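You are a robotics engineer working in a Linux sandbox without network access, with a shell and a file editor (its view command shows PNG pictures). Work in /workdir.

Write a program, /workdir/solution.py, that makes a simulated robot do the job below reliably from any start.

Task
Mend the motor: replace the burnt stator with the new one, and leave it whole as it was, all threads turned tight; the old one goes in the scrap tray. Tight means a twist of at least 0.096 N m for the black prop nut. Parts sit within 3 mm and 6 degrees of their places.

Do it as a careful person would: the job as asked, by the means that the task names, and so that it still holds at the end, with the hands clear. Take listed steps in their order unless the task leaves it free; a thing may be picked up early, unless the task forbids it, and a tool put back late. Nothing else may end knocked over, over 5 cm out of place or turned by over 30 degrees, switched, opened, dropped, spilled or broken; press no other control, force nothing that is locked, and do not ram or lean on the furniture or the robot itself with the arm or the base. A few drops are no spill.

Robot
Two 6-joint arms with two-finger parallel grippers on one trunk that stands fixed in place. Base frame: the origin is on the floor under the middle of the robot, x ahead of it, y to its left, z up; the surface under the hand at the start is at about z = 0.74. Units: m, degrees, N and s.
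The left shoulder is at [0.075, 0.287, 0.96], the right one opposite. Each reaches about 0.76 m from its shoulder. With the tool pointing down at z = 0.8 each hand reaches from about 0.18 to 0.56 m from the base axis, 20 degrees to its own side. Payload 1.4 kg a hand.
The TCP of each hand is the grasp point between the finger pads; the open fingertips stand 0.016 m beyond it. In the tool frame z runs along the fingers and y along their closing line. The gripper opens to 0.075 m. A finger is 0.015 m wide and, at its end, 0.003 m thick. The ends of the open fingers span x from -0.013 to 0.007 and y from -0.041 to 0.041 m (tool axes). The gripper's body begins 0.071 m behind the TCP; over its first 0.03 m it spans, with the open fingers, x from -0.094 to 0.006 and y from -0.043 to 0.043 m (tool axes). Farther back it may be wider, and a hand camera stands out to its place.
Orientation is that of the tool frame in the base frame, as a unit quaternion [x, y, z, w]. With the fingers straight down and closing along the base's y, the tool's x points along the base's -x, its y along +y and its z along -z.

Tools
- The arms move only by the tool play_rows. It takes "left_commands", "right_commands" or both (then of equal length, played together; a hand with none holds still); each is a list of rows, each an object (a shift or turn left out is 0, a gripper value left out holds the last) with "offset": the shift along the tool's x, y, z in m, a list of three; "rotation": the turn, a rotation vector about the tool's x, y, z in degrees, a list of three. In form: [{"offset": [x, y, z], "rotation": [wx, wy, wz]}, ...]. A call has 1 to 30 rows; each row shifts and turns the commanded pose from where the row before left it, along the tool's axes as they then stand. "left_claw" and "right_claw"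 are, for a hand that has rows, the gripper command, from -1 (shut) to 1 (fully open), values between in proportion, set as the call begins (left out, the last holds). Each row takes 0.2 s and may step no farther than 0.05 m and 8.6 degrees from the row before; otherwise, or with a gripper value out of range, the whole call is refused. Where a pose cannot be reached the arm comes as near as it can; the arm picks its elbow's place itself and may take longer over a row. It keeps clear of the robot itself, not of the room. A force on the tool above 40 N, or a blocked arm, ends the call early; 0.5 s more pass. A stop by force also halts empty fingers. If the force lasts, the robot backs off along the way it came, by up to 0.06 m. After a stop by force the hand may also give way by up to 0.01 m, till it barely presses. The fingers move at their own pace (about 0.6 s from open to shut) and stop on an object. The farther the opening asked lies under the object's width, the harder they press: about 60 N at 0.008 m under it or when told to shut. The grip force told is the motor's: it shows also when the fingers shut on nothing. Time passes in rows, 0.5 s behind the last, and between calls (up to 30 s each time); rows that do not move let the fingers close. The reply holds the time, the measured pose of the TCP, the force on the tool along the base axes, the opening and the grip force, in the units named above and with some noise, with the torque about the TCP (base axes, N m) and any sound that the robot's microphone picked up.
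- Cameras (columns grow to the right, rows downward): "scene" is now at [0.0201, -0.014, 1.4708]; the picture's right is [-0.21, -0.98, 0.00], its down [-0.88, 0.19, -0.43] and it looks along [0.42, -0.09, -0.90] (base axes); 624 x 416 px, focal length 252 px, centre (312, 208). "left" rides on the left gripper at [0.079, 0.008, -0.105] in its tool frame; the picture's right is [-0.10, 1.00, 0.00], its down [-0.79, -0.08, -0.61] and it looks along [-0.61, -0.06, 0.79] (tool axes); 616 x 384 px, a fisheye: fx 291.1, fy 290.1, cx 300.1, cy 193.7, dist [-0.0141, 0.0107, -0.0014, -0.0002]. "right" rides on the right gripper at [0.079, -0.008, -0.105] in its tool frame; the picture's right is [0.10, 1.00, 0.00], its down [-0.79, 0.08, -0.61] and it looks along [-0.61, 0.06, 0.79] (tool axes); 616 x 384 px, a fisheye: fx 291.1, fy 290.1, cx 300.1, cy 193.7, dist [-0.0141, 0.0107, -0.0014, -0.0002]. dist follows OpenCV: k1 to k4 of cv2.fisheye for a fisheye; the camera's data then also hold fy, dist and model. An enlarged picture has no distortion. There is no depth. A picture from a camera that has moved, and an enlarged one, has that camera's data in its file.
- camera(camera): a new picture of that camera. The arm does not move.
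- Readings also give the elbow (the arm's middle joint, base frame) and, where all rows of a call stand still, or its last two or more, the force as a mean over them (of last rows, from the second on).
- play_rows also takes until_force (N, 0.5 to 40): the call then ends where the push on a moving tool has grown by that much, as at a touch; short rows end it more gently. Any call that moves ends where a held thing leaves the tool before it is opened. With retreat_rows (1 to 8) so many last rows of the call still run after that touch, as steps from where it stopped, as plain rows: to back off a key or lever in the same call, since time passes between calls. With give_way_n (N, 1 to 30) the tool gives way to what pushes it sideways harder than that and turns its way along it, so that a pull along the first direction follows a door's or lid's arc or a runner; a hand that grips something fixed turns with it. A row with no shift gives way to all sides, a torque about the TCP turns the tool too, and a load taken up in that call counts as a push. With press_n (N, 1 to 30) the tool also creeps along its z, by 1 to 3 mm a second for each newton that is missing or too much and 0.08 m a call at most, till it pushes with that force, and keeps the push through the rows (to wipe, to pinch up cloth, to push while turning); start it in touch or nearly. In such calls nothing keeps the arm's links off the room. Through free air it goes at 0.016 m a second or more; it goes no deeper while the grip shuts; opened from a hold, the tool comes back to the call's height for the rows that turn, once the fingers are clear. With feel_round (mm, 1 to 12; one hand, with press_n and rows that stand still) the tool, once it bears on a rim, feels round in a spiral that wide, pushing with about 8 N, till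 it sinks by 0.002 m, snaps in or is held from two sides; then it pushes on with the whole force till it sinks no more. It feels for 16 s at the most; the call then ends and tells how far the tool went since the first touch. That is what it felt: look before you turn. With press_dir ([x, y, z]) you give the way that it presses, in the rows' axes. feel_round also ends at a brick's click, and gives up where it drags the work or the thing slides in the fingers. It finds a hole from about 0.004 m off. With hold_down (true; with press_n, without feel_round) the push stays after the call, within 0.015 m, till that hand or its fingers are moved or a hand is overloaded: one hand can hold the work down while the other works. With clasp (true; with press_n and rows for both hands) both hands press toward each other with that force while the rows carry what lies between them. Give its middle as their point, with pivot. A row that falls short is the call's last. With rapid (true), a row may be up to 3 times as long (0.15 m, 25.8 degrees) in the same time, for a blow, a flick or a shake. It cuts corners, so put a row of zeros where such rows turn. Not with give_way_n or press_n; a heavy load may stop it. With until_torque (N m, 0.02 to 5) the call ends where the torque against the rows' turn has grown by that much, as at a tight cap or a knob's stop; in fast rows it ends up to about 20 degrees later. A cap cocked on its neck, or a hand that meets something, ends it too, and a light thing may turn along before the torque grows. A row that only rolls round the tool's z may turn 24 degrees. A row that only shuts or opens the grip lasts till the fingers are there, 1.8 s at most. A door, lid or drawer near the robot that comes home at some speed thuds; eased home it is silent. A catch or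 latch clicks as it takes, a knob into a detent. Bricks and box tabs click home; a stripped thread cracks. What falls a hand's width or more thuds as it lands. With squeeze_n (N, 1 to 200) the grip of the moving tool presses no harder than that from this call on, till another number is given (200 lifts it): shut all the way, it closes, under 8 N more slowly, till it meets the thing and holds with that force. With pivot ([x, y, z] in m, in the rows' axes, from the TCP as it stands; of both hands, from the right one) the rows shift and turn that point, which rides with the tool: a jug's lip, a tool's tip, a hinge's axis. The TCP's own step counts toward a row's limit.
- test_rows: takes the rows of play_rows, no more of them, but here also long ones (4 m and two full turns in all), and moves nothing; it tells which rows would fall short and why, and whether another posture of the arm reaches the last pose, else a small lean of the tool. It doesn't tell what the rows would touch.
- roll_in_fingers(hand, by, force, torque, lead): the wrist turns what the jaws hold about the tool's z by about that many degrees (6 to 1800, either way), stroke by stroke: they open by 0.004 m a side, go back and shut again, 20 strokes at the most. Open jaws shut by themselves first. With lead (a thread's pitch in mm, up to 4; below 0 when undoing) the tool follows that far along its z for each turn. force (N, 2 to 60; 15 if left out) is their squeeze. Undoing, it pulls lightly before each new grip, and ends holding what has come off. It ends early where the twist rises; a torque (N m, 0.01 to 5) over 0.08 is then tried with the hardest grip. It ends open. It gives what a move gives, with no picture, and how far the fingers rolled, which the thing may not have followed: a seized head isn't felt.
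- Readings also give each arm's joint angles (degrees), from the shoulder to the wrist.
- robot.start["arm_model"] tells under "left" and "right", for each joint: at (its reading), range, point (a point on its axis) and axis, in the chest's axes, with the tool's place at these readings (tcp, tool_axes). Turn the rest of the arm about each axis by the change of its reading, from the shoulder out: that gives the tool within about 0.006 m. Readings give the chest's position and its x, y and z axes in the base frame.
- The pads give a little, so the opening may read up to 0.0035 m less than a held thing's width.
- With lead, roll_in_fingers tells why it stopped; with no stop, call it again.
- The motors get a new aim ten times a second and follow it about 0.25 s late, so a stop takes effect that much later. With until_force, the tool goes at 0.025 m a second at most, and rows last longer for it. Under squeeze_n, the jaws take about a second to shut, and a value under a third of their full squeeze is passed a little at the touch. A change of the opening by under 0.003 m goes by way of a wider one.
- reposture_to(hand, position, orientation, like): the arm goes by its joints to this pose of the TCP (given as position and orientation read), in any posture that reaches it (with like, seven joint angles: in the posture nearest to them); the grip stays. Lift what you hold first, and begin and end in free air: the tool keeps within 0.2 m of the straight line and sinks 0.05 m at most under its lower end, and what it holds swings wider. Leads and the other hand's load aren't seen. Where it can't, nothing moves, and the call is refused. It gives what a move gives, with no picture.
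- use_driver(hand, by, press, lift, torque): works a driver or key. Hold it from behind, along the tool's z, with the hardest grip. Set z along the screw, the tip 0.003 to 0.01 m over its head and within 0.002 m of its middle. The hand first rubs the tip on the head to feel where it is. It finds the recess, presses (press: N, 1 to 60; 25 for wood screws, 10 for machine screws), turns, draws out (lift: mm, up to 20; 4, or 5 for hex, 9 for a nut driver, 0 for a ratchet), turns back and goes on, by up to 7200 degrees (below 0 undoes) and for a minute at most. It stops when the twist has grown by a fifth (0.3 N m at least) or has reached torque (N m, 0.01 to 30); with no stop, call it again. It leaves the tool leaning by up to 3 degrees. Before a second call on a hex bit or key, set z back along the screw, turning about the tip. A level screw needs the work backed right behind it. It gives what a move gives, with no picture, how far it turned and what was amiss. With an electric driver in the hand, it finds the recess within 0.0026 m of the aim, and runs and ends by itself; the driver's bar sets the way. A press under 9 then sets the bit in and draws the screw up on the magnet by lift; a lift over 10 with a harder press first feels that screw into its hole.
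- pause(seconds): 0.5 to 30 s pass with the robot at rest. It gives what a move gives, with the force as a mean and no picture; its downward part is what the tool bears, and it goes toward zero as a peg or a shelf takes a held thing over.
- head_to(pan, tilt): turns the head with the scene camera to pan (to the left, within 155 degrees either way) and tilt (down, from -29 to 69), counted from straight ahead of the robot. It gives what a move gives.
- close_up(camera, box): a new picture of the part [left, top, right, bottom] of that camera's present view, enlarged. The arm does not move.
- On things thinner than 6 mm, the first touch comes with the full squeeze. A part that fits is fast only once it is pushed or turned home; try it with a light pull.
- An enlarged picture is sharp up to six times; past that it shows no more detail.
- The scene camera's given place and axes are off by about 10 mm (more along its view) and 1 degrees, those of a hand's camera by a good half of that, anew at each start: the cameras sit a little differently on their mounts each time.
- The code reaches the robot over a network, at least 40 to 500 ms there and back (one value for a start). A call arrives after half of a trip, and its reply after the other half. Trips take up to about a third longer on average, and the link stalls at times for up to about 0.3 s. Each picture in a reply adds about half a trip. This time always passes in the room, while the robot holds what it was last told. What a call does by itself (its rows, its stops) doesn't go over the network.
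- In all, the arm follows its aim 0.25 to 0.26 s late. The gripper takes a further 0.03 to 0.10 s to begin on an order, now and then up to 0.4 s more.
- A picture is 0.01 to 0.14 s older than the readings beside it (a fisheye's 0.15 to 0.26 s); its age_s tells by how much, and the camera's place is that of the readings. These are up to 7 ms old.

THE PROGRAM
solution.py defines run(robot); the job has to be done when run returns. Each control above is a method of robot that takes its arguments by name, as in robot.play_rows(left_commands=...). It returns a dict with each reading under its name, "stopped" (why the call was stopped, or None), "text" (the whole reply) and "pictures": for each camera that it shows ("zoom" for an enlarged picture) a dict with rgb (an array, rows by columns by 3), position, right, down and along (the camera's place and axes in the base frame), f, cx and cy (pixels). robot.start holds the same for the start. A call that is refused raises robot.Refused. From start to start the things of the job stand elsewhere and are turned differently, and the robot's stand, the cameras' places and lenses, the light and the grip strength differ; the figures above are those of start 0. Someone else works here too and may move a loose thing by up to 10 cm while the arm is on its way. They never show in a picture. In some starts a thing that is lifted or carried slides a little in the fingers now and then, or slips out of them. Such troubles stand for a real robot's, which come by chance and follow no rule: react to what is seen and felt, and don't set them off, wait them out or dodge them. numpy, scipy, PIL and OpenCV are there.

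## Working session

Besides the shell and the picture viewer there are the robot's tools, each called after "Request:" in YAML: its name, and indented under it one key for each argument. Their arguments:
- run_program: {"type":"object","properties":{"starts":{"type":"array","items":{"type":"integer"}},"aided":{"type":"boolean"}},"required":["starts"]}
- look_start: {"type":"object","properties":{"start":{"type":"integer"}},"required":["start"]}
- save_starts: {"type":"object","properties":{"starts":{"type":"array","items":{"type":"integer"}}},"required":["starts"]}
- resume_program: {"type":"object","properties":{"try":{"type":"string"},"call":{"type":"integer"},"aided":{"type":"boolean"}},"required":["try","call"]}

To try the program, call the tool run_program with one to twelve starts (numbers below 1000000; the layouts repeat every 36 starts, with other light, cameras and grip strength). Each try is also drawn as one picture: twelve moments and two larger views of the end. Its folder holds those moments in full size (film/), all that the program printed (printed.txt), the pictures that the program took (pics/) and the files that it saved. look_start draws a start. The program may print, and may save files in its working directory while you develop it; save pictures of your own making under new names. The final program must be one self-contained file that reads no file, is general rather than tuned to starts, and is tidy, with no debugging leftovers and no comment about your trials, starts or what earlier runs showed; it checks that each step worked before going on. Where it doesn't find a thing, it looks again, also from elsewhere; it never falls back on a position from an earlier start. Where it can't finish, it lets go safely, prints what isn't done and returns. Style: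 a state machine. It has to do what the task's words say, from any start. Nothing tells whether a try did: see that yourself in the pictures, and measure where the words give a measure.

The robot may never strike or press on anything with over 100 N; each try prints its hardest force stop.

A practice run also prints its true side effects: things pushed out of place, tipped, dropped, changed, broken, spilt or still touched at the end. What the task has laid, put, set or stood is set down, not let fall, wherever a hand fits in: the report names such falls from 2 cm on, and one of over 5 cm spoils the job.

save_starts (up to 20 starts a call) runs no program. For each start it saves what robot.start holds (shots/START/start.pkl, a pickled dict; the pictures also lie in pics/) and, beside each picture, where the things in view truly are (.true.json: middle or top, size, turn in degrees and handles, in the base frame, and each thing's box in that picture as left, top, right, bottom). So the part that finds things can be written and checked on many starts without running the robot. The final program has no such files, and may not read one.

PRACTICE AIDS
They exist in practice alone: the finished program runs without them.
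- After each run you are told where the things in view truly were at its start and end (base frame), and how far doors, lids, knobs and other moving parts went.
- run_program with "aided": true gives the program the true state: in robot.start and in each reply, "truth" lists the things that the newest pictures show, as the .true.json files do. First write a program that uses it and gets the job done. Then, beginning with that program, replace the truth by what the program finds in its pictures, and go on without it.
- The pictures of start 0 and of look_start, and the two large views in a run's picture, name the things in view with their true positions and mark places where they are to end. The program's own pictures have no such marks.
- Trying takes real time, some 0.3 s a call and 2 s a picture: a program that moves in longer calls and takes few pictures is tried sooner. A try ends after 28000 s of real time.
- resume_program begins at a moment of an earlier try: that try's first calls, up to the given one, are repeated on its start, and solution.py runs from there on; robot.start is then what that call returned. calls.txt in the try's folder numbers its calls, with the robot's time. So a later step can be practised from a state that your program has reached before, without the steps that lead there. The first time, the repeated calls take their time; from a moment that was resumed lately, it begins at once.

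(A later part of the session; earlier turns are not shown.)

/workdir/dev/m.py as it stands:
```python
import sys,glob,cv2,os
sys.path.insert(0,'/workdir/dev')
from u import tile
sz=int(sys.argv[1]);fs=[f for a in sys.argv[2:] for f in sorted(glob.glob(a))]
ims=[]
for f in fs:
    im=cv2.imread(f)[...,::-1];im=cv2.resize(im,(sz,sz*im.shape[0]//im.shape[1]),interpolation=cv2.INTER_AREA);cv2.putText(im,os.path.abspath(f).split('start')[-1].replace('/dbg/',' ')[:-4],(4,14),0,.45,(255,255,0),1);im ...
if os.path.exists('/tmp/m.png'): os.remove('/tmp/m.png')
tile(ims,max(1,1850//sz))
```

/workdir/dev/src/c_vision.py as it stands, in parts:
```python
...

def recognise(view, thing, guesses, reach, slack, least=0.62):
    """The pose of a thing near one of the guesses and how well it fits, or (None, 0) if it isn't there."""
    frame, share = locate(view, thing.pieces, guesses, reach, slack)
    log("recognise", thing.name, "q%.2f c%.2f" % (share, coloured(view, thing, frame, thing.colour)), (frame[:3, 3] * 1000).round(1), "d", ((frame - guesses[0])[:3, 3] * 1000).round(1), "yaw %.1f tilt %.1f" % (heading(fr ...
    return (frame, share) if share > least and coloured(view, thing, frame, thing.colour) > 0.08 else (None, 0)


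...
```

```bash
cd /workdir/runs; awk '/STATE tighten/{p=1} p' 024_start7/log.txt | grep -v -E "likely|STATE choose" | sed -e "s/'//g" -e 's/right_claw/c/' -e 's/recognise //' | cut -c1-235 | head -52; echo; awk '/STATE put_on/{p=1} p' 024_start7/log.txt | tail -22 | cut -c1-170
```

```text
[55] STATE tighten prop nut cpu 9
 .56 r 16 {c: 0.032} t 105.6 p [ 418.5 -160.6  880.5] lag [-0.8  1.1  4.1] [ 0.5 -0.1  0.7] F [-0.22, 0.17, 0.76] Tz 0.05 w 38.8 0.1 
[57] sight q1.00 0.97 moved [ 1.7 -0.6  3.1] turn 1.2 twist 5.3
[57] prop nut q0.92 c1.00 [ 419.3 -161.7  836. ] d [ 0.  -0.   0.1] yaw 37.4 tilt 0.0
 .58 r 5  t 108.1 p [ 420.  -162.4  862. ] lag [ 0.7 -0.5  2.5] [-0.5 -0.4  0.4] F [-0.44, 0.24, 0.2] Tz 0.02 w 38.8 0.2 
 .59 r 4  t 109.7 p [ 418.3 -162.8  847.9] lag [-1.  -1.   2.4] [-0.5 -0.2  0.4] F [-0.76, -0.5, 0.53] Tz 0.02 w 38.8 0.0 
[60] sight q1.00 0.96 moved [ 0.4 -1.   0.2] turn 0.2 twist 5.5
[60] prop nut q0.87 c0.99 [ 419.3 -161.7  836.1] d [0.  0.  0.1] yaw 37.3 tilt 0.0
 .61 r 3  t 111.7 p [ 420.3 -162.1  844.8] lag [-0.  -1.3  2.6] [-0.5 -0.4  0.5] F [-0.5, -0.42, 0.13] Tz 0.04 w 38.8 0.1 
 .62 r 3  t 113.0 p [ 419.7 -161.6  844.9] lag [-0.  -1.1  2.7] [-0.5 -0.3  0.5] F [-0.06, -0.1, 0.63] Tz 0.03 w 38.8 0.0 
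 .63 r 6 {rapid: True, c: 0.032} t 115.0 p [ 418.3 -162.9  842.6] lag [-1.  -1.1 -2. ] [-0.8  0.2  0.7] F [1.82, 0.64, -0.52] Tz 0.03 w 38.8 0.0 
[64] sight q1.00 0.93 moved [-2.3  0.9 -3.5] turn 1.2 twist 5.6
[64] prop nut q0.83 c0.98 [ 419.3 -161.8  836.2] d [ 0.1 -0.   0.1] yaw 37.6 tilt 0.0
[65]       TRUTH black prop nut [0.435, -0.15] [0.836, 0.848] yaw 95.0 tilt 0
 .65 r 9 {rapid: True, c: 0.032} t 118.2 p [ 417.8 -163.   842.7] lag [-1.4 -1.2 -2. ] [-0.1  0.7 -0.7] F [2.04, 0.84, -0.32] Tz -0.05 w 38.8 0.1 
[66] sight q1.00 0.97 moved [ 4.  -2.2  1.9] turn 2.2 twist 5.5
 .67 r 3  t 120.2 p [ 418.7 -163.1  844. ] lag [-0.5 -1.3 -0.8] [-0.5  0.2 -0.5] F [1.51, 1.07, 0.03] Tz -0.01 w 38.8 0.1 
 .68 r 2 {squeeze_n: 40, c: -1.0} t 122.5 p [ 418.9 -162.6  843.3] lag [-0.4 -0.8 -1.5] [-0.5  0.1 -0.4] F [0.61, -0.33, -0.1] Tz 0.01 w 23.0 31.9 
[69]       TRUTH black prop nut [0.435, -0.15] [0.836, 0.848] yaw -24.0 tilt 0
 .69 r 19 {until_torque: 0.22} t 127.1 p [ 423.1 -163.9  843.9] lag [-0.3  0.3  0.1] [0.2 0.2 1. ] F [2.35, -0.41, 3.25] Tz 0.06 w 23.0 32.4 
 .70 r 11 {rapid: True, c: 0.032} t 130.2 p [ 417.7 -163.8  842.8] lag [-1.6 -2.  -1.7] [-0.3  0.1 -0.7] F [1.43, 0.87, -0.45] Tz -0.04 w 38.9 0.1 
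 .71 r 3  t 131.6 p [ 420.6 -161.8  845.1] lag [-0.3 -2.1 -1. ] [-0.1 -0.4 -0.5] F [-0.49, -0.73, -0.52] Tz -0.04 w 38.9 0.1 
 .72 r 2 {squeeze_n: 40, c: -1.0} t 133.7 p [ 419.  -160.1  847.4] lag [-1.9 -0.4  1.3] [-0.1  0.1 -0.4] F [-0.32, -0.32, 2.06] Tz 0.01 w 22.7 32.2 
[73]       TRUTH black prop nut [0.435, -0.15] [0.835, 0.847] yaw -142.0 tilt 0
 .73 r 19 {until_torque: 0.22} t 139.1 p [ 424.4 -164.9  848.7] lag [ 0.8 -0.6  0.8] [-0.1 -0.6  1.7] F [2.55, -0.51, 3.53] Tz 0.19 w 22.7 32.0 
 .74 r 11 {rapid: True, c: 0.032} t 142.2 p [ 421.  -161.8  844.2] lag [ 0.2 -2.  -1.6] [-0.7  0.3 -0.8] F [1.86, 1.16, -0.29] Tz -0.04 w 38.6 0.0 
 .75 r 3  t 143.6 p [ 419.1 -161.5  843.8] lag [ 0.1 -1.6 -1.9] [-0.7  0.3 -0.5] F [2.5, 0.97, -0.49] Tz -0.05 w 38.6 0.1 
 .76 r 2 {squeeze_n: 40, c: -1.0} t 145.6 p [ 418.8 -161.3  844.4] lag [-0.2 -1.5 -1.3] [-0.6  0.1 -0.5] F [0.64, -0.3, -0.25] Tz -0.02 w 22.8 32.6 
[77]       TRUTH black prop nut [0.435, -0.15] [0.835, 0.847] yaw -140.0 tilt 0
 .77 r 19 {until_torque: 0.22} t 147.0 p [ 419.1 -161.6  843.9] lag [-4.1  2.4 -1. ] [ -6.6  -5.3 114.9] F [1.1, 2.6, 3.3] Tz -0.21 w 23.0 32.7 stopped in row 4 (right hand): the torque grew by the amount asked; the commanded pose is n
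 .78 r 5 {rapid: True, c: 0.032} t 149.0 p [ 418.2 -162.   844.3] lag [-0.8 -2.2 -1.1] [-0.7  0.1  2.2] F [1.59, 0.51, -0.37] Tz 0.01 w 38.8 0.0 
 .79 r 3  t 150.4 p [ 418.4 -161.8  844.1] lag [-1.5 -2.1 -1.1] [-0.6  0.3  2.3] F [-0.91, -0.83, -0.45] Tz 0.01 w 38.8 0.1 
 .80 r 2 {squeeze_n: 40, c: -1.0} t 152.7 p [ 419.2 -162.3  844.1] lag [-0.7 -2.6 -1.1] [-0.4  0.2  2.2] F [-0.24, -0.49, 0.01] Tz -0.02 w 22.8 32.0 
[81]       TRUTH black prop nut [0.435, -0.15] [0.835, 0.847] yaw -141.0 tilt 0
 .81 r 19 {until_torque: 0.22} t 154.2 p [ 419.3 -161.5  843.4] lag [-4.   2.6 -1.2] [ -6.5  -5.  115.2] F [1.1, 1.8, 3.5] Tz -0.19 w 23.0 32.4 stopped in row 4 (right hand): the torque grew by the amount asked; the commanded pose is n
[82]       TRUTH black prop nut [0.435, -0.15] [0.835, 0.847] yaw -140.0 tilt 0
 .82 r 1 {c: 0.04} t 155.3 p [ 417.8 -163.1  841.6] lag [-1.4 -1.6 -1.8] [-0.3  0.3  2.7] F [1.63, 1.41, 0.5] Tz -0.03 w 38.8 0.1 
[83] sight q1.00 0.97 moved [-0.   1.2  0.1] turn 0.2 twist 5.8
[83] prop nut q0.96 c0.99 [ 419.2 -161.7  835.5] d [-0.   0.  -0.1] yaw 37.8 tilt 0.0
[83] STATE survey prop nut cpu 11
 .84 r 19  t 160.6 p [ 223.5 -435.  1005. ] lag [ 16.2 -14.5  -2.1] [-0.6 -0.1  3.8] F [-0.8, -0.36, -0.77] Tz 0.01 w 38.8 0.1 
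[85] mat shares {motor: 0.02, scrap: 0.0, spinn: 0.26, burnt: 0.0}
[85] MOVE spinner right cost 0.22 lean -10 yaws [89, 67] goal [ 0.4193 -0.1617  0.848 ] 37
[85] STATE pick_up spinner cpu 11
 .86 r 25 {c: -0.125} t 167.1 p [ 291.4 -185.8  787.2] lag [ 0.4 -7.7  0.2] [0.3 0.  2.6] F [-0.16, 0.0, 0.74] Tz 0.01 w 32.8 0.0 
[87] spinner q1.00 c0.99 [ 290.  -178.9  735.3] d [-1.1 -0.7 -4.1] yaw 58.9 tilt 0.7
 .88 r 5  t 169.3 p [ 290.4 -186.   765.4] lag [ 0.4 -7.1 -0.6] [ 0.3 -0.   3. ] F [-0.11, 0.02, 0.35] Tz -0.05 w 32.8 0.0 
 .89 r 3  t 170.7 p [ 290.9 -182.6  764.7] lag [ 1.2 -8.1 -1.3] [ 0.3 -0.   3.4] F [-0.92, -1.1, 0.74] Tz -0.04 w 32.8 0.0 
 .90 r 3  t 172.0 p [ 290.6 -180.1  765.1] lag [ 1.3 -7.7 -0.9] [ 0.3 -0.1  3.8] F [-0.74, -1.12, 0.45] Tz 0.02 w 32.8 0.1 
 .91 r 7  t 174.2 p [ 290.2 -180.1  749. ] lag [ 1.  -7.7  1.5] [0.2 0.1 3.8] F [-0.02, 0.04, 1.19] Tz -0.02 w 32.8 0.1 
 .92 r 3  t 175.6 p [ 289.9 -181.3  746.5] lag [ 0.7 -8.9  1. ] [0.2 0.1 3.8] F [0.16, 0.01, 0.64] Tz -0.01 w 32.8 0.1 
 .93 r 3  t 177.0 p [ 289.2 -180.7  744.4] lag [-0.  -8.2  0.9] [0.  0.3 3.7] F [-0.29, -0.29, 0.65] Tz 0.0 w 32.8 0.0 

 .122 r 3  t 214.4 p [ 418.9 -161.7  858.4] lag [ 0.6 -0.4  3.1] [-0.2 -0.   3.6] F [-0.34, 0.41, 1.17] Tz -0.01 w 16.7 54.1 
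[123]       TRUTH red spinner [0.436, -0.15] [0.85, 0.87] yaw -137.0 tilt 1
 .123 r 3  t 215.8 p [ 418.9 -161.6  856.6] lag [ 0.6 -0.3  2.8] [-0.2 -0.   3.6] F [0.01, 0.45, 0.7] Tz 0.0 w 16.7 53.8 
[124]       TRUTH red spinner [0.436, -0.15] [0.848, 0.869] yaw -137.0 tilt 1
 .124 r 3  t 217.2 p [ 419.1 -161.8  855.2] lag [ 0.8 -0.4  2.9] [-0.2 -0.2  3.5] F [1.24, 2.22, 6.3] Tz 0.01 w 16.7 53.8 heard: snap
 .125 r 3  t 218.6 p [ 419.3 -162.1  854.7] lag [ 0.9 -0.7  3.9] [-0.2 -0.3  3.5] F [1.8, 3.78, 10.03] Tz 0.01 w 16.7 54.4 
 .126 r 3  t 220.0 p [ 419.1 -161.8  854.2] lag [ 0.7 -0.4  4.9] [-0.2 -0.3  3.5] F [0.03, 2.53, 9.39] Tz 0.01 w 16.7 54.5 
[127]       TRUTH red spinner [0.436, -0.15] [0.848, 0.869] yaw -138.0 tilt 1
 .127 r 3  t 221.4 p [ 419.4 -162.1  853.9] lag [ 0.9 -0.5  6.1] [-0.3 -0.6  3.5] F [2.02, 4.9, 13.43] Tz 0.04 w 16.7 53.9 
 .128 r 3  t 222.7 p [ 418.7 -162.1  855.3] lag [ 0.3 -0.7  1.4] [-0.3 -0.4  3.5] F [-0.48, 2.01, 4.82] Tz 0.04 w 16.7 54.1 
[128] seat -1.5
[129]       TRUTH red spinner [0.435, -0.15] [0.848, 0.868] yaw -138.0 tilt 0
 .129 r 1 {'right_claw': -0.128} t 223.9 p [ 418.5 -163.   855.3] lag [ 0.1 -1.6  1.4] [-0.3 -0.4  3.5] F [0.09, 0.8, 0.75] Tz 0.02 w 32.8 0.1 
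 .130 r 7  t 226.0 p [ 419.9 -162.6  887.4] lag [ 1.5 -1.1 -1.5] [-0.3 -0.4  3.5] F [0.31, -0.2, -0.73] Tz 0.05 w 32.8 0.1 
[131] sight q1.00 0.98 moved [ 0.4  0.3 -0.7] turn 0.0 twist 5.5
[131] recognise spinner q0.99 c0.99 [ 419.2 -161.7  848.3] d [-0.   0.   0.3] yaw 36.6 tilt 0.0
[131] standoff 0.3 yaw -0.4
[131] STATE survey spinner cpu 13
 .132 r 17  t 230.8 p [ 222.4 -431.6 1009. ] lag [ 13.6 -12.5  -0.2] [-0.6  0.   3.8] F [-0.48, -0.52, -0.6] Tz 0.02 w 32.8 0.0 
[133] mat shares {'motor': 0.02, 'scrap': 0.0, 'burnt': 0.0}
[133] STATE choose spinner cpu 13
[133] STATE check spinner cpu 13
```

```bash
cd /workdir/runs; grep -E "stopped|until_torque" 024_start8/log.txt | cut -c1-200; tail -8 024_start8/log.txt | cut -c1-170; grep -E "sight|fingers|stand q" 024_start9/log.txt | head -4; python3 ../dev/m.py 600 024_start9/dbg/00[3]_motor*.jpg 024_start9/dbg/00[67]_*.jpg
```

```text
 .78 r 19 {'until_torque': 0.22} t 129.3 p [417.  -92.6 846.1] lag [-0.4  0.4  0.7] [ 0.2 -0.1  1.1] F [2.21, 0.18, 4.98] Tz 0.02 w 22.8 36.5 
 .81 r 19 {'until_torque': 0.22} t 139.1 p [416.2 -92.7 843.8] lag [-1.1  0.4  0.6] [0.1 0.  1.7] F [1.88, -0.35, 4.51] Tz 0.19 w 22.8 36.6 
 .84 r 19 {'until_torque': 0.22} t 145.0 p [413.6 -91.7 843.2] lag [-3.6  1.4 -1.2] [ -3.6  -4.3 113.4] F [1.1, 2.3, 4.0] Tz -0.19 w 22.8 36.7 stopped in row 4 (right hand): the torque grew by the amo
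 .88 r 19 {'until_torque': 0.22} t 150.9 p [413.9 -92.3 843.5] lag [-3.2  0.9 -0.7] [ -3.4  -3.9 117.9] F [1.8, 2.0, 3.2] Tz -0.18 w 22.8 36.2 stopped in row 4 (right hand): the torque grew by the amo
 .134 r 3  t 223.4 p [ 483.4 -256.7  745.8] lag [9.6 0.2 4. ] [-0.3 -0.3  3.7] F [-0.22, -0.43, 4.1] Tz 0.01 w 32.7 0.0 
 .135 r 3  t 224.6 p [ 483.2 -256.5  746.6] lag [9.4 0.4 0.8] [-0.3 -0.3  3.7] F [-0.35, -0.04, 2.36] Tz 0.01 w 32.7 0.1 
[135] floor 4.1
 .136 r 3  t 225.8 p [ 483.1 -256.   747.3] lag [ 9.2  0.9 -1.5] [-0.3 -0.3  3.7] F [-0.09, 0.0, -0.41] Tz 0.04 w 32.7 0.0 
[137] recognise spinner q0.91 c0.97 [ 476.5 -256.   740.5] d [-2.2  0.6 -0. ] yaw -0.7 tilt 0.1
 .138 r 3  t 227.3 p [ 488.4 -255.3  748.4] lag [11.8  0.7  0.4] [-0.3 -1.   3.7] F [-2.52, -0.5, 0.58] Tz 0.0 w 32.7 0.1 
 .139 r 4  t 228.7 p [ 498.8 -253.   749.1] lag [10.4  2.3  0.7] [-0.  -0.5  2.6] F [-2.41, -0.73, 0.34] Tz -0.01 w 32.7 0.1 
[139] TROUBLE something is in the way of the right hand
[3] recognise motor stand q0.64 c0.78 [ 432.3 -213.9  734.6] d [ 2.3 -1.4 -5.4] yaw 40.7 tilt 1.0
[3] recognise motor stand q0.38 c0.91 [ 222.8 -422.9  742.5] d [ -4.7 -12.9   2.5] yaw 135.2 tilt 0.1
[3] recognise motor stand q0.19 c0.40 [ 383.2 -252.6  740.7] d [3.2 2.4 0.7] yaw 40.9 tilt 0.0
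[6] fingers right 1.0 [-5.6391  1.9983 -1.2692]
```

View /tmp/m.png

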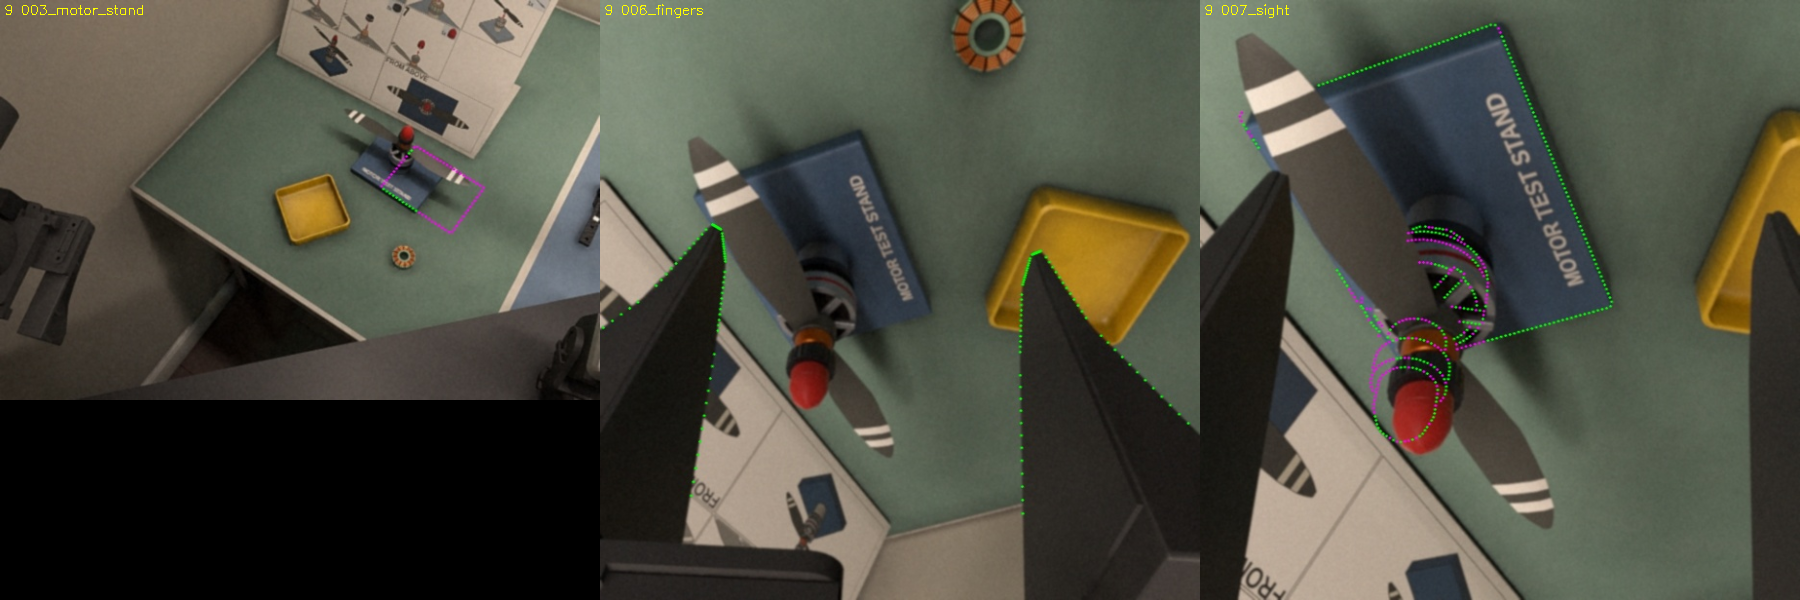

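```bash
cd /workdir/runs; grep -h -o "stopped in row.*" 024_start*/log.txt | sort | uniq -c; grep -h -o "stopped in row.*" 0[012]*/log.txt 0[012]*/printed.txt | sed 's/[0-9.]\+/N/g' | sort | uniq -c | cut -c1-330; grep -E -A2 "until_torque" 024_start5/log.txt | grep -v TRUTH| cut -c1-175 | tail -9;  tail -12 024_start5/log.txt | grep "^ \." | cut -c1-150
```

```text
      6 stopped in row 4 (right hand): the torque grew by the amount asked; the commanded pose is now the measured one
      6 stopped in row N (right hand): the force on the tool changed by as much as was asked; the commanded pose now lies on the row's line, as far along as the tool got
      2 stopped in row N (right hand): the force on the tool passed its limit at N N (the readings are from after the stop); the commanded pose is now the measured one
      1 stopped in row N (right hand): the held thing left the tool; the commanded pose is now the measured one
      6 stopped in row N (right hand): the torque grew by the amount asked; the commanded pose is now the measured one
 .73 r 2 {'squeeze_n': 40, 'right_claw': -1.0} t 139.6 p [ 349.5 -168.6  843.8] lag [-1.1 -1.1 -0.4] [-0.3  0.2 -0.4] F [0.38, -0.05, -0.01] Tz -0.01 w 22.9 35.5 
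--
 .74 r 19 {'until_torque': 0.22} t 141.0 p [ 349.7 -168.4  843.4] lag [3.9 3.7 4. ] [ -3.2   3.6 115.9] F [1.0, 1.9, 3.9] Tz -0.21 w 22.9 35.4 stopped in row 4 (right hand): t
 .75 r 5 {'rapid': True, 'right_claw': 0.032} t 142.9 p [ 349.3 -169.2  842.4] lag [-1.3 -1.8 -1.4] [-0.3  0.6  1.8] F [1.35, 0.5, -0.55] Tz -0.01 w 38.7 0.1 
 .76 r 3  t 144.3 p [ 349.6 -169.3  843.1] lag [-0.8 -1.5 -2.4] [-0.2  0.4  1.8] F [0.16, 0.16, -0.96] Tz -0.01 w 38.7 0.0 
--
 .78 r 19 {'until_torque': 0.22} t 147.7 p [ 350.2 -168.1  842.2] lag [4.4 4.  3.5] [ -2.3   3.2 108.7] F [1.7, 2.6, 2.6] Tz -0.18 w 22.7 34.8 stopped in row 4 (right hand): t
 .79 r 1 {'right_claw': 0.032} t 148.8 p [ 350.7 -168.2  842.1] lag [ 0.5 -0.1 -0.1] [-0.2  0.   1.5] F [-0.38, 0.18, 0.5] Tz 0.0 w 38.7 0.0 
[80] sight q1.00 0.97 moved [0.5 0.8 0.8] turn 0.2 twist 3.4
 .121 r 1 {'right_claw': -0.128} t 210.7 p [ 349.  -168.7  856. ] lag [-0.3 -1.9  1.7] [-0.1  0.2  2.1] F [-1.03, -0.45, 0.34] Tz 0.02 w 32.8 0.1 
 .122 r 7  t 212.8 p [ 350.3 -168.8  887.5] lag [ 0.9 -2.  -1.8] [-0.2  0.2  2.1] F [0.46, 0.06, -0.76] Tz 0.01 w 32.8 0.1 
 .124 r 15  t 217.2 p [ 238.4 -407.1 1011.3] lag [ 9.1 -4.2  0.9] [-0.1 -0.1  1.5] F [0.1, -0.22, -0.52] Tz 0.0 w 32.8 0.1 
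```

```bash
cd /workdir/dev; ls -la . src; cat mk.sh; wc -l src/*; cat src/a_geom.py; cat src/devlog.py 2>/dev/null || cat devlog.py
```

```text
.:
total 6464
drwxr-xr-x 6 agent agent   4096 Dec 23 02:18 .
drwxr-xr-x 7 agent agent   4096 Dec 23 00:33 ..
drwxr-xr-x 2 agent agent   4096 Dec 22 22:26 __pycache__
-rw-r--r-- 1 agent agent   2223 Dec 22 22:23 base0.py
-rw-r--r-- 1 agent agent    277 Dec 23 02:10 c1.py
-rw-r--r-- 1 agent agent    836 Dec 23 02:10 c2.py
-rw-r--r-- 1 agent agent   1064 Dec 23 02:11 c3.py
-rw-r--r-- 1 agent agent   1273 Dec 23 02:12 c4.py
-rw-r--r-- 1 agent agent    495 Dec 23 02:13 c5.py
-rw-r--r-- 1 agent agent    463 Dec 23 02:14 c6.py
-rw-r--r-- 1 agent agent   3636 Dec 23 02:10 cal.py
-rw-r--r-- 1 agent agent   3122 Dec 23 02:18 devlog.py
-rw-r--r-- 1 agent agent    330 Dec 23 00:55 ed.py
-rw-r--r-- 1 agent agent  28671 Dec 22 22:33 err.pkl
-rw-r--r-- 1 agent agent   4494 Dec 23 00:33 exp0.py
-rw-r--r-- 1 agent agent    775 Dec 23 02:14 f1.py
-rw-r--r-- 1 agent agent   1127 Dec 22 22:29 f2.py
-rw-r--r-- 1 agent agent   3589 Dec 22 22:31 f3.py
-rw-r--r-- 1 agent agent   2632 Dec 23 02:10 h.py
-rw-r--r-- 1 agent agent   1765 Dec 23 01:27 j1.py
-rw-r--r-- 1 agent agent    390 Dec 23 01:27 j2.py
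-rw-r--r-- 1 agent agent 710949 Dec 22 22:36 k1.pkl
-rw-r--r-- 1 agent agent 710983 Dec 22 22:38 k2.pkl
-rw-r--r-- 1 agent agent 710983 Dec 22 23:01 k3.pkl
-rw-r--r-- 1 agent agent 710983 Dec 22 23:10 k4.pkl
-rw-r--r-- 1 agent agent 710983 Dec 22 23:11 k5.pkl
-rw-r--r-- 1 agent agent 710983 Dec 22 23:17 k6.pkl
-rw-r--r-- 1 agent agent 710983 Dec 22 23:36 k7.pkl
-rw-r--r-- 1 agent agent 710983 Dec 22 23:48 k8.pkl
-rw-r--r-- 1 agent agent 710983 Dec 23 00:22 k9.pkl
-rw-r--r-- 1 agent agent   1691 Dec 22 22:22 kin.py
-rw-r--r-- 1 agent agent    674 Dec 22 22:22 kin0.py
-rw-r--r-- 1 agent agent    731 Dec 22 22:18 lay.py
-rw-r--r-- 1 agent agent    491 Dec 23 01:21 m.py
-rw-r--r-- 1 agent agent    248 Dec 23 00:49 mk.sh
-rw-r--r-- 1 agent agent    666 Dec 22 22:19 mont.py
-rw-r--r-- 1 agent agent   2273 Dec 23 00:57 p1.py
-rw-r--r-- 1 agent agent    648 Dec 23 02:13 s1.py
-rw-r--r-- 1 agent agent   3224 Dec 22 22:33 s2.py
-rw-r--r-- 1 agent agent   2784 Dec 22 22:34 s3.py
drwxr-xr-x 2 agent agent   4096 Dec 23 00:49 src
drwxr-xr-x 2 agent agent   4096 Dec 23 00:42 src_old
drwxr-xr-x 2 agent agent   4096 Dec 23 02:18 src_v1
-rw-r--r-- 1 agent agent    301 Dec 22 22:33 t.py
-rw-r--r-- 1 agent agent    430 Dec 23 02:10 t1.py
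-rw-r--r-- 1 agent agent   1063 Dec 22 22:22 top.py
-rw-r--r-- 1 agent agent   1249 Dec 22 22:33 u.py
-rw-r--r-- 1 agent agent   1472 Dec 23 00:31 v1.py
-rw-r--r-- 1 agent agent    885 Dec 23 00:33 v2.py
-rw-r--r-- 1 agent agent   3229 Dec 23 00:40 v3.py
-rw-r--r-- 1 agent agent   1282 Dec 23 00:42 v4.py
-rw-r--r-- 1 agent agent    301 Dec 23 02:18 x1.py

src:
total 92
drwxr-xr-x 2 agent agent  4096 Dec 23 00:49 .
drwxr-xr-x 6 agent agent  4096 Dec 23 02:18 ..
-rw-r--r-- 1 agent agent  3073 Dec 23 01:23 a_geom.py
-rw-r--r-- 1 agent agent  5973 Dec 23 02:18 b_model.py
-rw-r--r-- 1 agent agent 15475 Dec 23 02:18 c_vision.py
-rw-r--r-- 1 agent agent 12987 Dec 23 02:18 d_arm.py
-rw-r--r-- 1 agent agent 12547 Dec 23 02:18 e_bench.py
-rw-r--r-- 1 agent agent 20960 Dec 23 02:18 f_job.py
cd /workdir/dev; cat src/a_geom.py devlog.py src/b_model.py src/c_vision.py src/d_arm.py src/e_bench.py src/f_job.py > ../solution.py
[ -n "$1" ] && echo "$1" >> ../solution.py
python3 -c "import ast;ast.parse(open('/workdir/solution.py').read())"
  108 src/a_geom.py
  117 src/b_model.py
  296 src/c_vision.py
  263 src/d_arm.py
  223 src/e_bench.py
  440 src/f_job.py
 1447 total
import itertools
from collections import namedtuple

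import cv2
import numpy as np
from scipy.spatial.transform import Rotation

# ---------------------------------------------------------------- geometry

UP = np.array([0.0, 0.0, 1.0])
DOWN = np.diag([-1.0, 1.0, -1.0])


def rot(axis, degrees):
    c, s = np.cos(np.radians(degrees)), np.sin(np.radians(degrees))
    return np.array({"x": [[1, 0, 0], [0, c, -s], [0, s, c]],
                     "y": [[c, 0, s], [0, 1, 0], [-s, 0, c]],
                     "z": [[c, -s, 0], [s, c, 0], [0, 0, 1]]}[axis])


def turn(vector):
    return Rotation.from_rotvec(vector).as_matrix()


def turn_vector(matrix):
    return Rotation.from_matrix(matrix).as_rotvec()


def pose(position=(0, 0, 0), axes=np.eye(3)):
    out = np.eye(4)
    out[:3, :3], out[:3, 3] = axes, position
    return out


def inverse(frame):
    return np.linalg.inv(frame)


def carried(frame, points):
    return np.asarray(points) @ frame[:3, :3].T + frame[:3, 3]


def nudged(frame, step):
    """The frame shifted by step[:3] and turned by step[3:], in its own axes."""
    return frame @ pose(step[:3], turn(step[3:]))


def raised(frame, height):
    return pose(frame[:3, 3] + height * UP, frame[:3, :3])


def turned(frame, degrees, axis="z"):
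    return frame @ pose(axes=rot(axis, degrees))


def distance(first, second):
    """How far apart two frames are, seen from above."""
    return np.linalg.norm(first[:2, 3] - second[:2, 3])


def angle(first, second):
    return np.degrees(np.linalg.norm(turn_vector(first[:3, :3].T @ second[:3, :3])))


def tilt(frame):
    return np.degrees(np.arccos(np.clip(frame[2, 2], -1, 1)))


def unit(vectors):
    return vectors / (np.linalg.norm(vectors, axis=-1, keepdims=True) + 1e-12)


def wrapped(degrees, period=360.0):
    return (degrees + period / 2) % period - period / 2


def heading(frame):
    return np.degrees(np.arctan2(frame[1, 0], frame[0, 0]))


def levelled(frame):
    return pose(frame[:3, 3], rot("z", heading(frame)))


def tool_axes(yaw, lean=0.0):
    """Fingers down, the camera looking toward yaw, the tips swung that way by lean."""
    return rot("z", yaw) @ rot("y", -lean) @ DOWN


def revolved(*profile, count=48):
    """Points of a convex round body; the profile holds (radius, height) in mm."""
    angles = np.linspace(0, 2 * np.pi, count, endpoint=False)
    return np.vstack([np.c_[r * np.cos(angles), r * np.sin(angles), np.full(count, z)]
                      for r, z in profile]) / 1000


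def box(xs, ys, zs):
    """Corners of a box whose bounds are given in mm."""
    return np.array(list(itertools.product(xs, ys, zs))) / 1000


def lattice(size, is_round, spacing=0.008):
    """Points that fill a box or a cylinder which stands on the origin."""
    ticks = [np.linspace(-side / 2, side / 2, int(side / spacing) + 2) for side in size]
    points = np.array(list(itertools.product(*ticks))) + size[2] / 2 * UP
    if is_round:
        points[:, :2] /= np.maximum(np.linalg.norm(points[:, :2], axis=1, keepdims=True) / (size[0] / 2), 1)
    return points

import pickle, os, time
np.set_printoptions(precision=4,suppress=True,linewidth=200)
_N=[0,0]
_LOG=open('log.txt','w',buffering=1)
def log(*a): print('[%d]'%_N[0],*a,file=_LOG)
_STD=('t:','left_','right_','chest','head pan',"right joints allow","left joints allow")
def log_call(arm,control,arguments,reply):
    extra=[l for l in reply['text'].split('\n') if not l.startswith(_STD)]
    a={k:(round(v,3) if isinstance(v,float) else v) for k,v in arguments.items() if 'commands' not in k and k!='hand'}
    n=len(arguments.get(arm.side+'_commands',[]))
    print(' .%d'%_N[0],arm.side[0],n,a or '','t',reply['t'],'p',((arm.tool@PAD)[:3,3]*1000).round(1),'lag',((arm.read-arm.aim)[:3,3]*1000).round(1),np.degrees(turn_vector(arm.read[:3,:3]@arm.aim[:3,:3].T)).round(1),'F',arm.reading('mean force'),'Tz',arm.reading('wrist_torque')[2],'w',round(arm.width*1000,1),arm.reading('gripper_force'),' | '.join(extra),file=_LOG)
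_SPY=[]
class Spy:
    def __init__(s,robot): s._r=robot; s.start=robot.start; s.Refused=robot.Refused; s.truth={}; _SPY.append(s); s.note(robot.start)
    def note(s,r):
        for t in r.get('truth') or []:
            if 'centre' in t and 'arm' not in t['name'] and t['centre'][1]>-.45:
                o=s.truth.get(t['name']); s.truth[t['name']]=t
                if o is None or any(o[k]!=t[k] for k in('centre','yaw','tilt')): log('      TRUTH',t['name'],t['centre'][:2],t['foot_top_z'],'yaw',t['yaw'],'tilt',t['tilt'])
    def __getattr__(s,n):
        def f(**k):
            r=getattr(s._r,n)(**k); _N[0]+=1; s.note(r)
            return r
        return f
def dump(tag,x):
    os.makedirs('dbg',exist_ok=True); pickle.dump(x,open('dbg/%03d_%s.pkl'%(_N[0],tag),'wb'))
def show(view,tag):
    im=view.rgb.astype('u1')
    if hasattr(view,'last'):
        uv,e,met=view.last[:3]
        for q,m in zip(uv,met): cv2.circle(im,tuple(np.round(np.clip(q,-999,1999)*16).astype(int)),12,(0,255,0) if m else (255,0,255),-1,cv2.LINE_AA,4)
    os.makedirs('dbg',exist_ok=True)
    cv2.imwrite('dbg/%03d_%s.jpg'%(_N[0],tag.replace(' ','_')),im[...,::-1])
def dev_truth():
    s=_SPY[0]
    if s.truth: s.camera(camera='scene')
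DEV_TROUBLES=1
RESUME=None
import io
class _P(pickle.Pickler):
    def persistent_id(s,o):
        if isinstance(o,Spy): return 'robot'
        if isinstance(o,type) and globals().get(o.__name__) is o and o.__name__ in('Job','Arm','Bench','Thing','View','Piece','Move','Place'): return o.__name__
def dev_keep(job,state):
    job.dev_state=state.__name__; job.arms[0].readings.pop('pictures',None); os.makedirs('st',exist_ok=True)
    with open('st/%04d.pkl'%_N[0],'wb') as f: _P(f).dump(job)
def dev_load(f,robot):
    class U(pickle.Unpickler):
        def persistent_load(s,n): return robot if n=='robot' else globals()[n]
    return U(open(f,'rb')).load()
def dev_resume(robot):
    job=dev_load('/workdir/runs/%s/st/%04d.pkl'%RESUME,robot); _N[0]=RESUME[1]; job.run()
def dev_case(view,name,guesses,reach,slack,frame):
    with open('cases.pkl','ab') as f: pickle.dump((_N[0],name,view.camera,view.green,cv2.imencode('.png',view.hidden)[1],guesses,reach,slack,frame),f)
```

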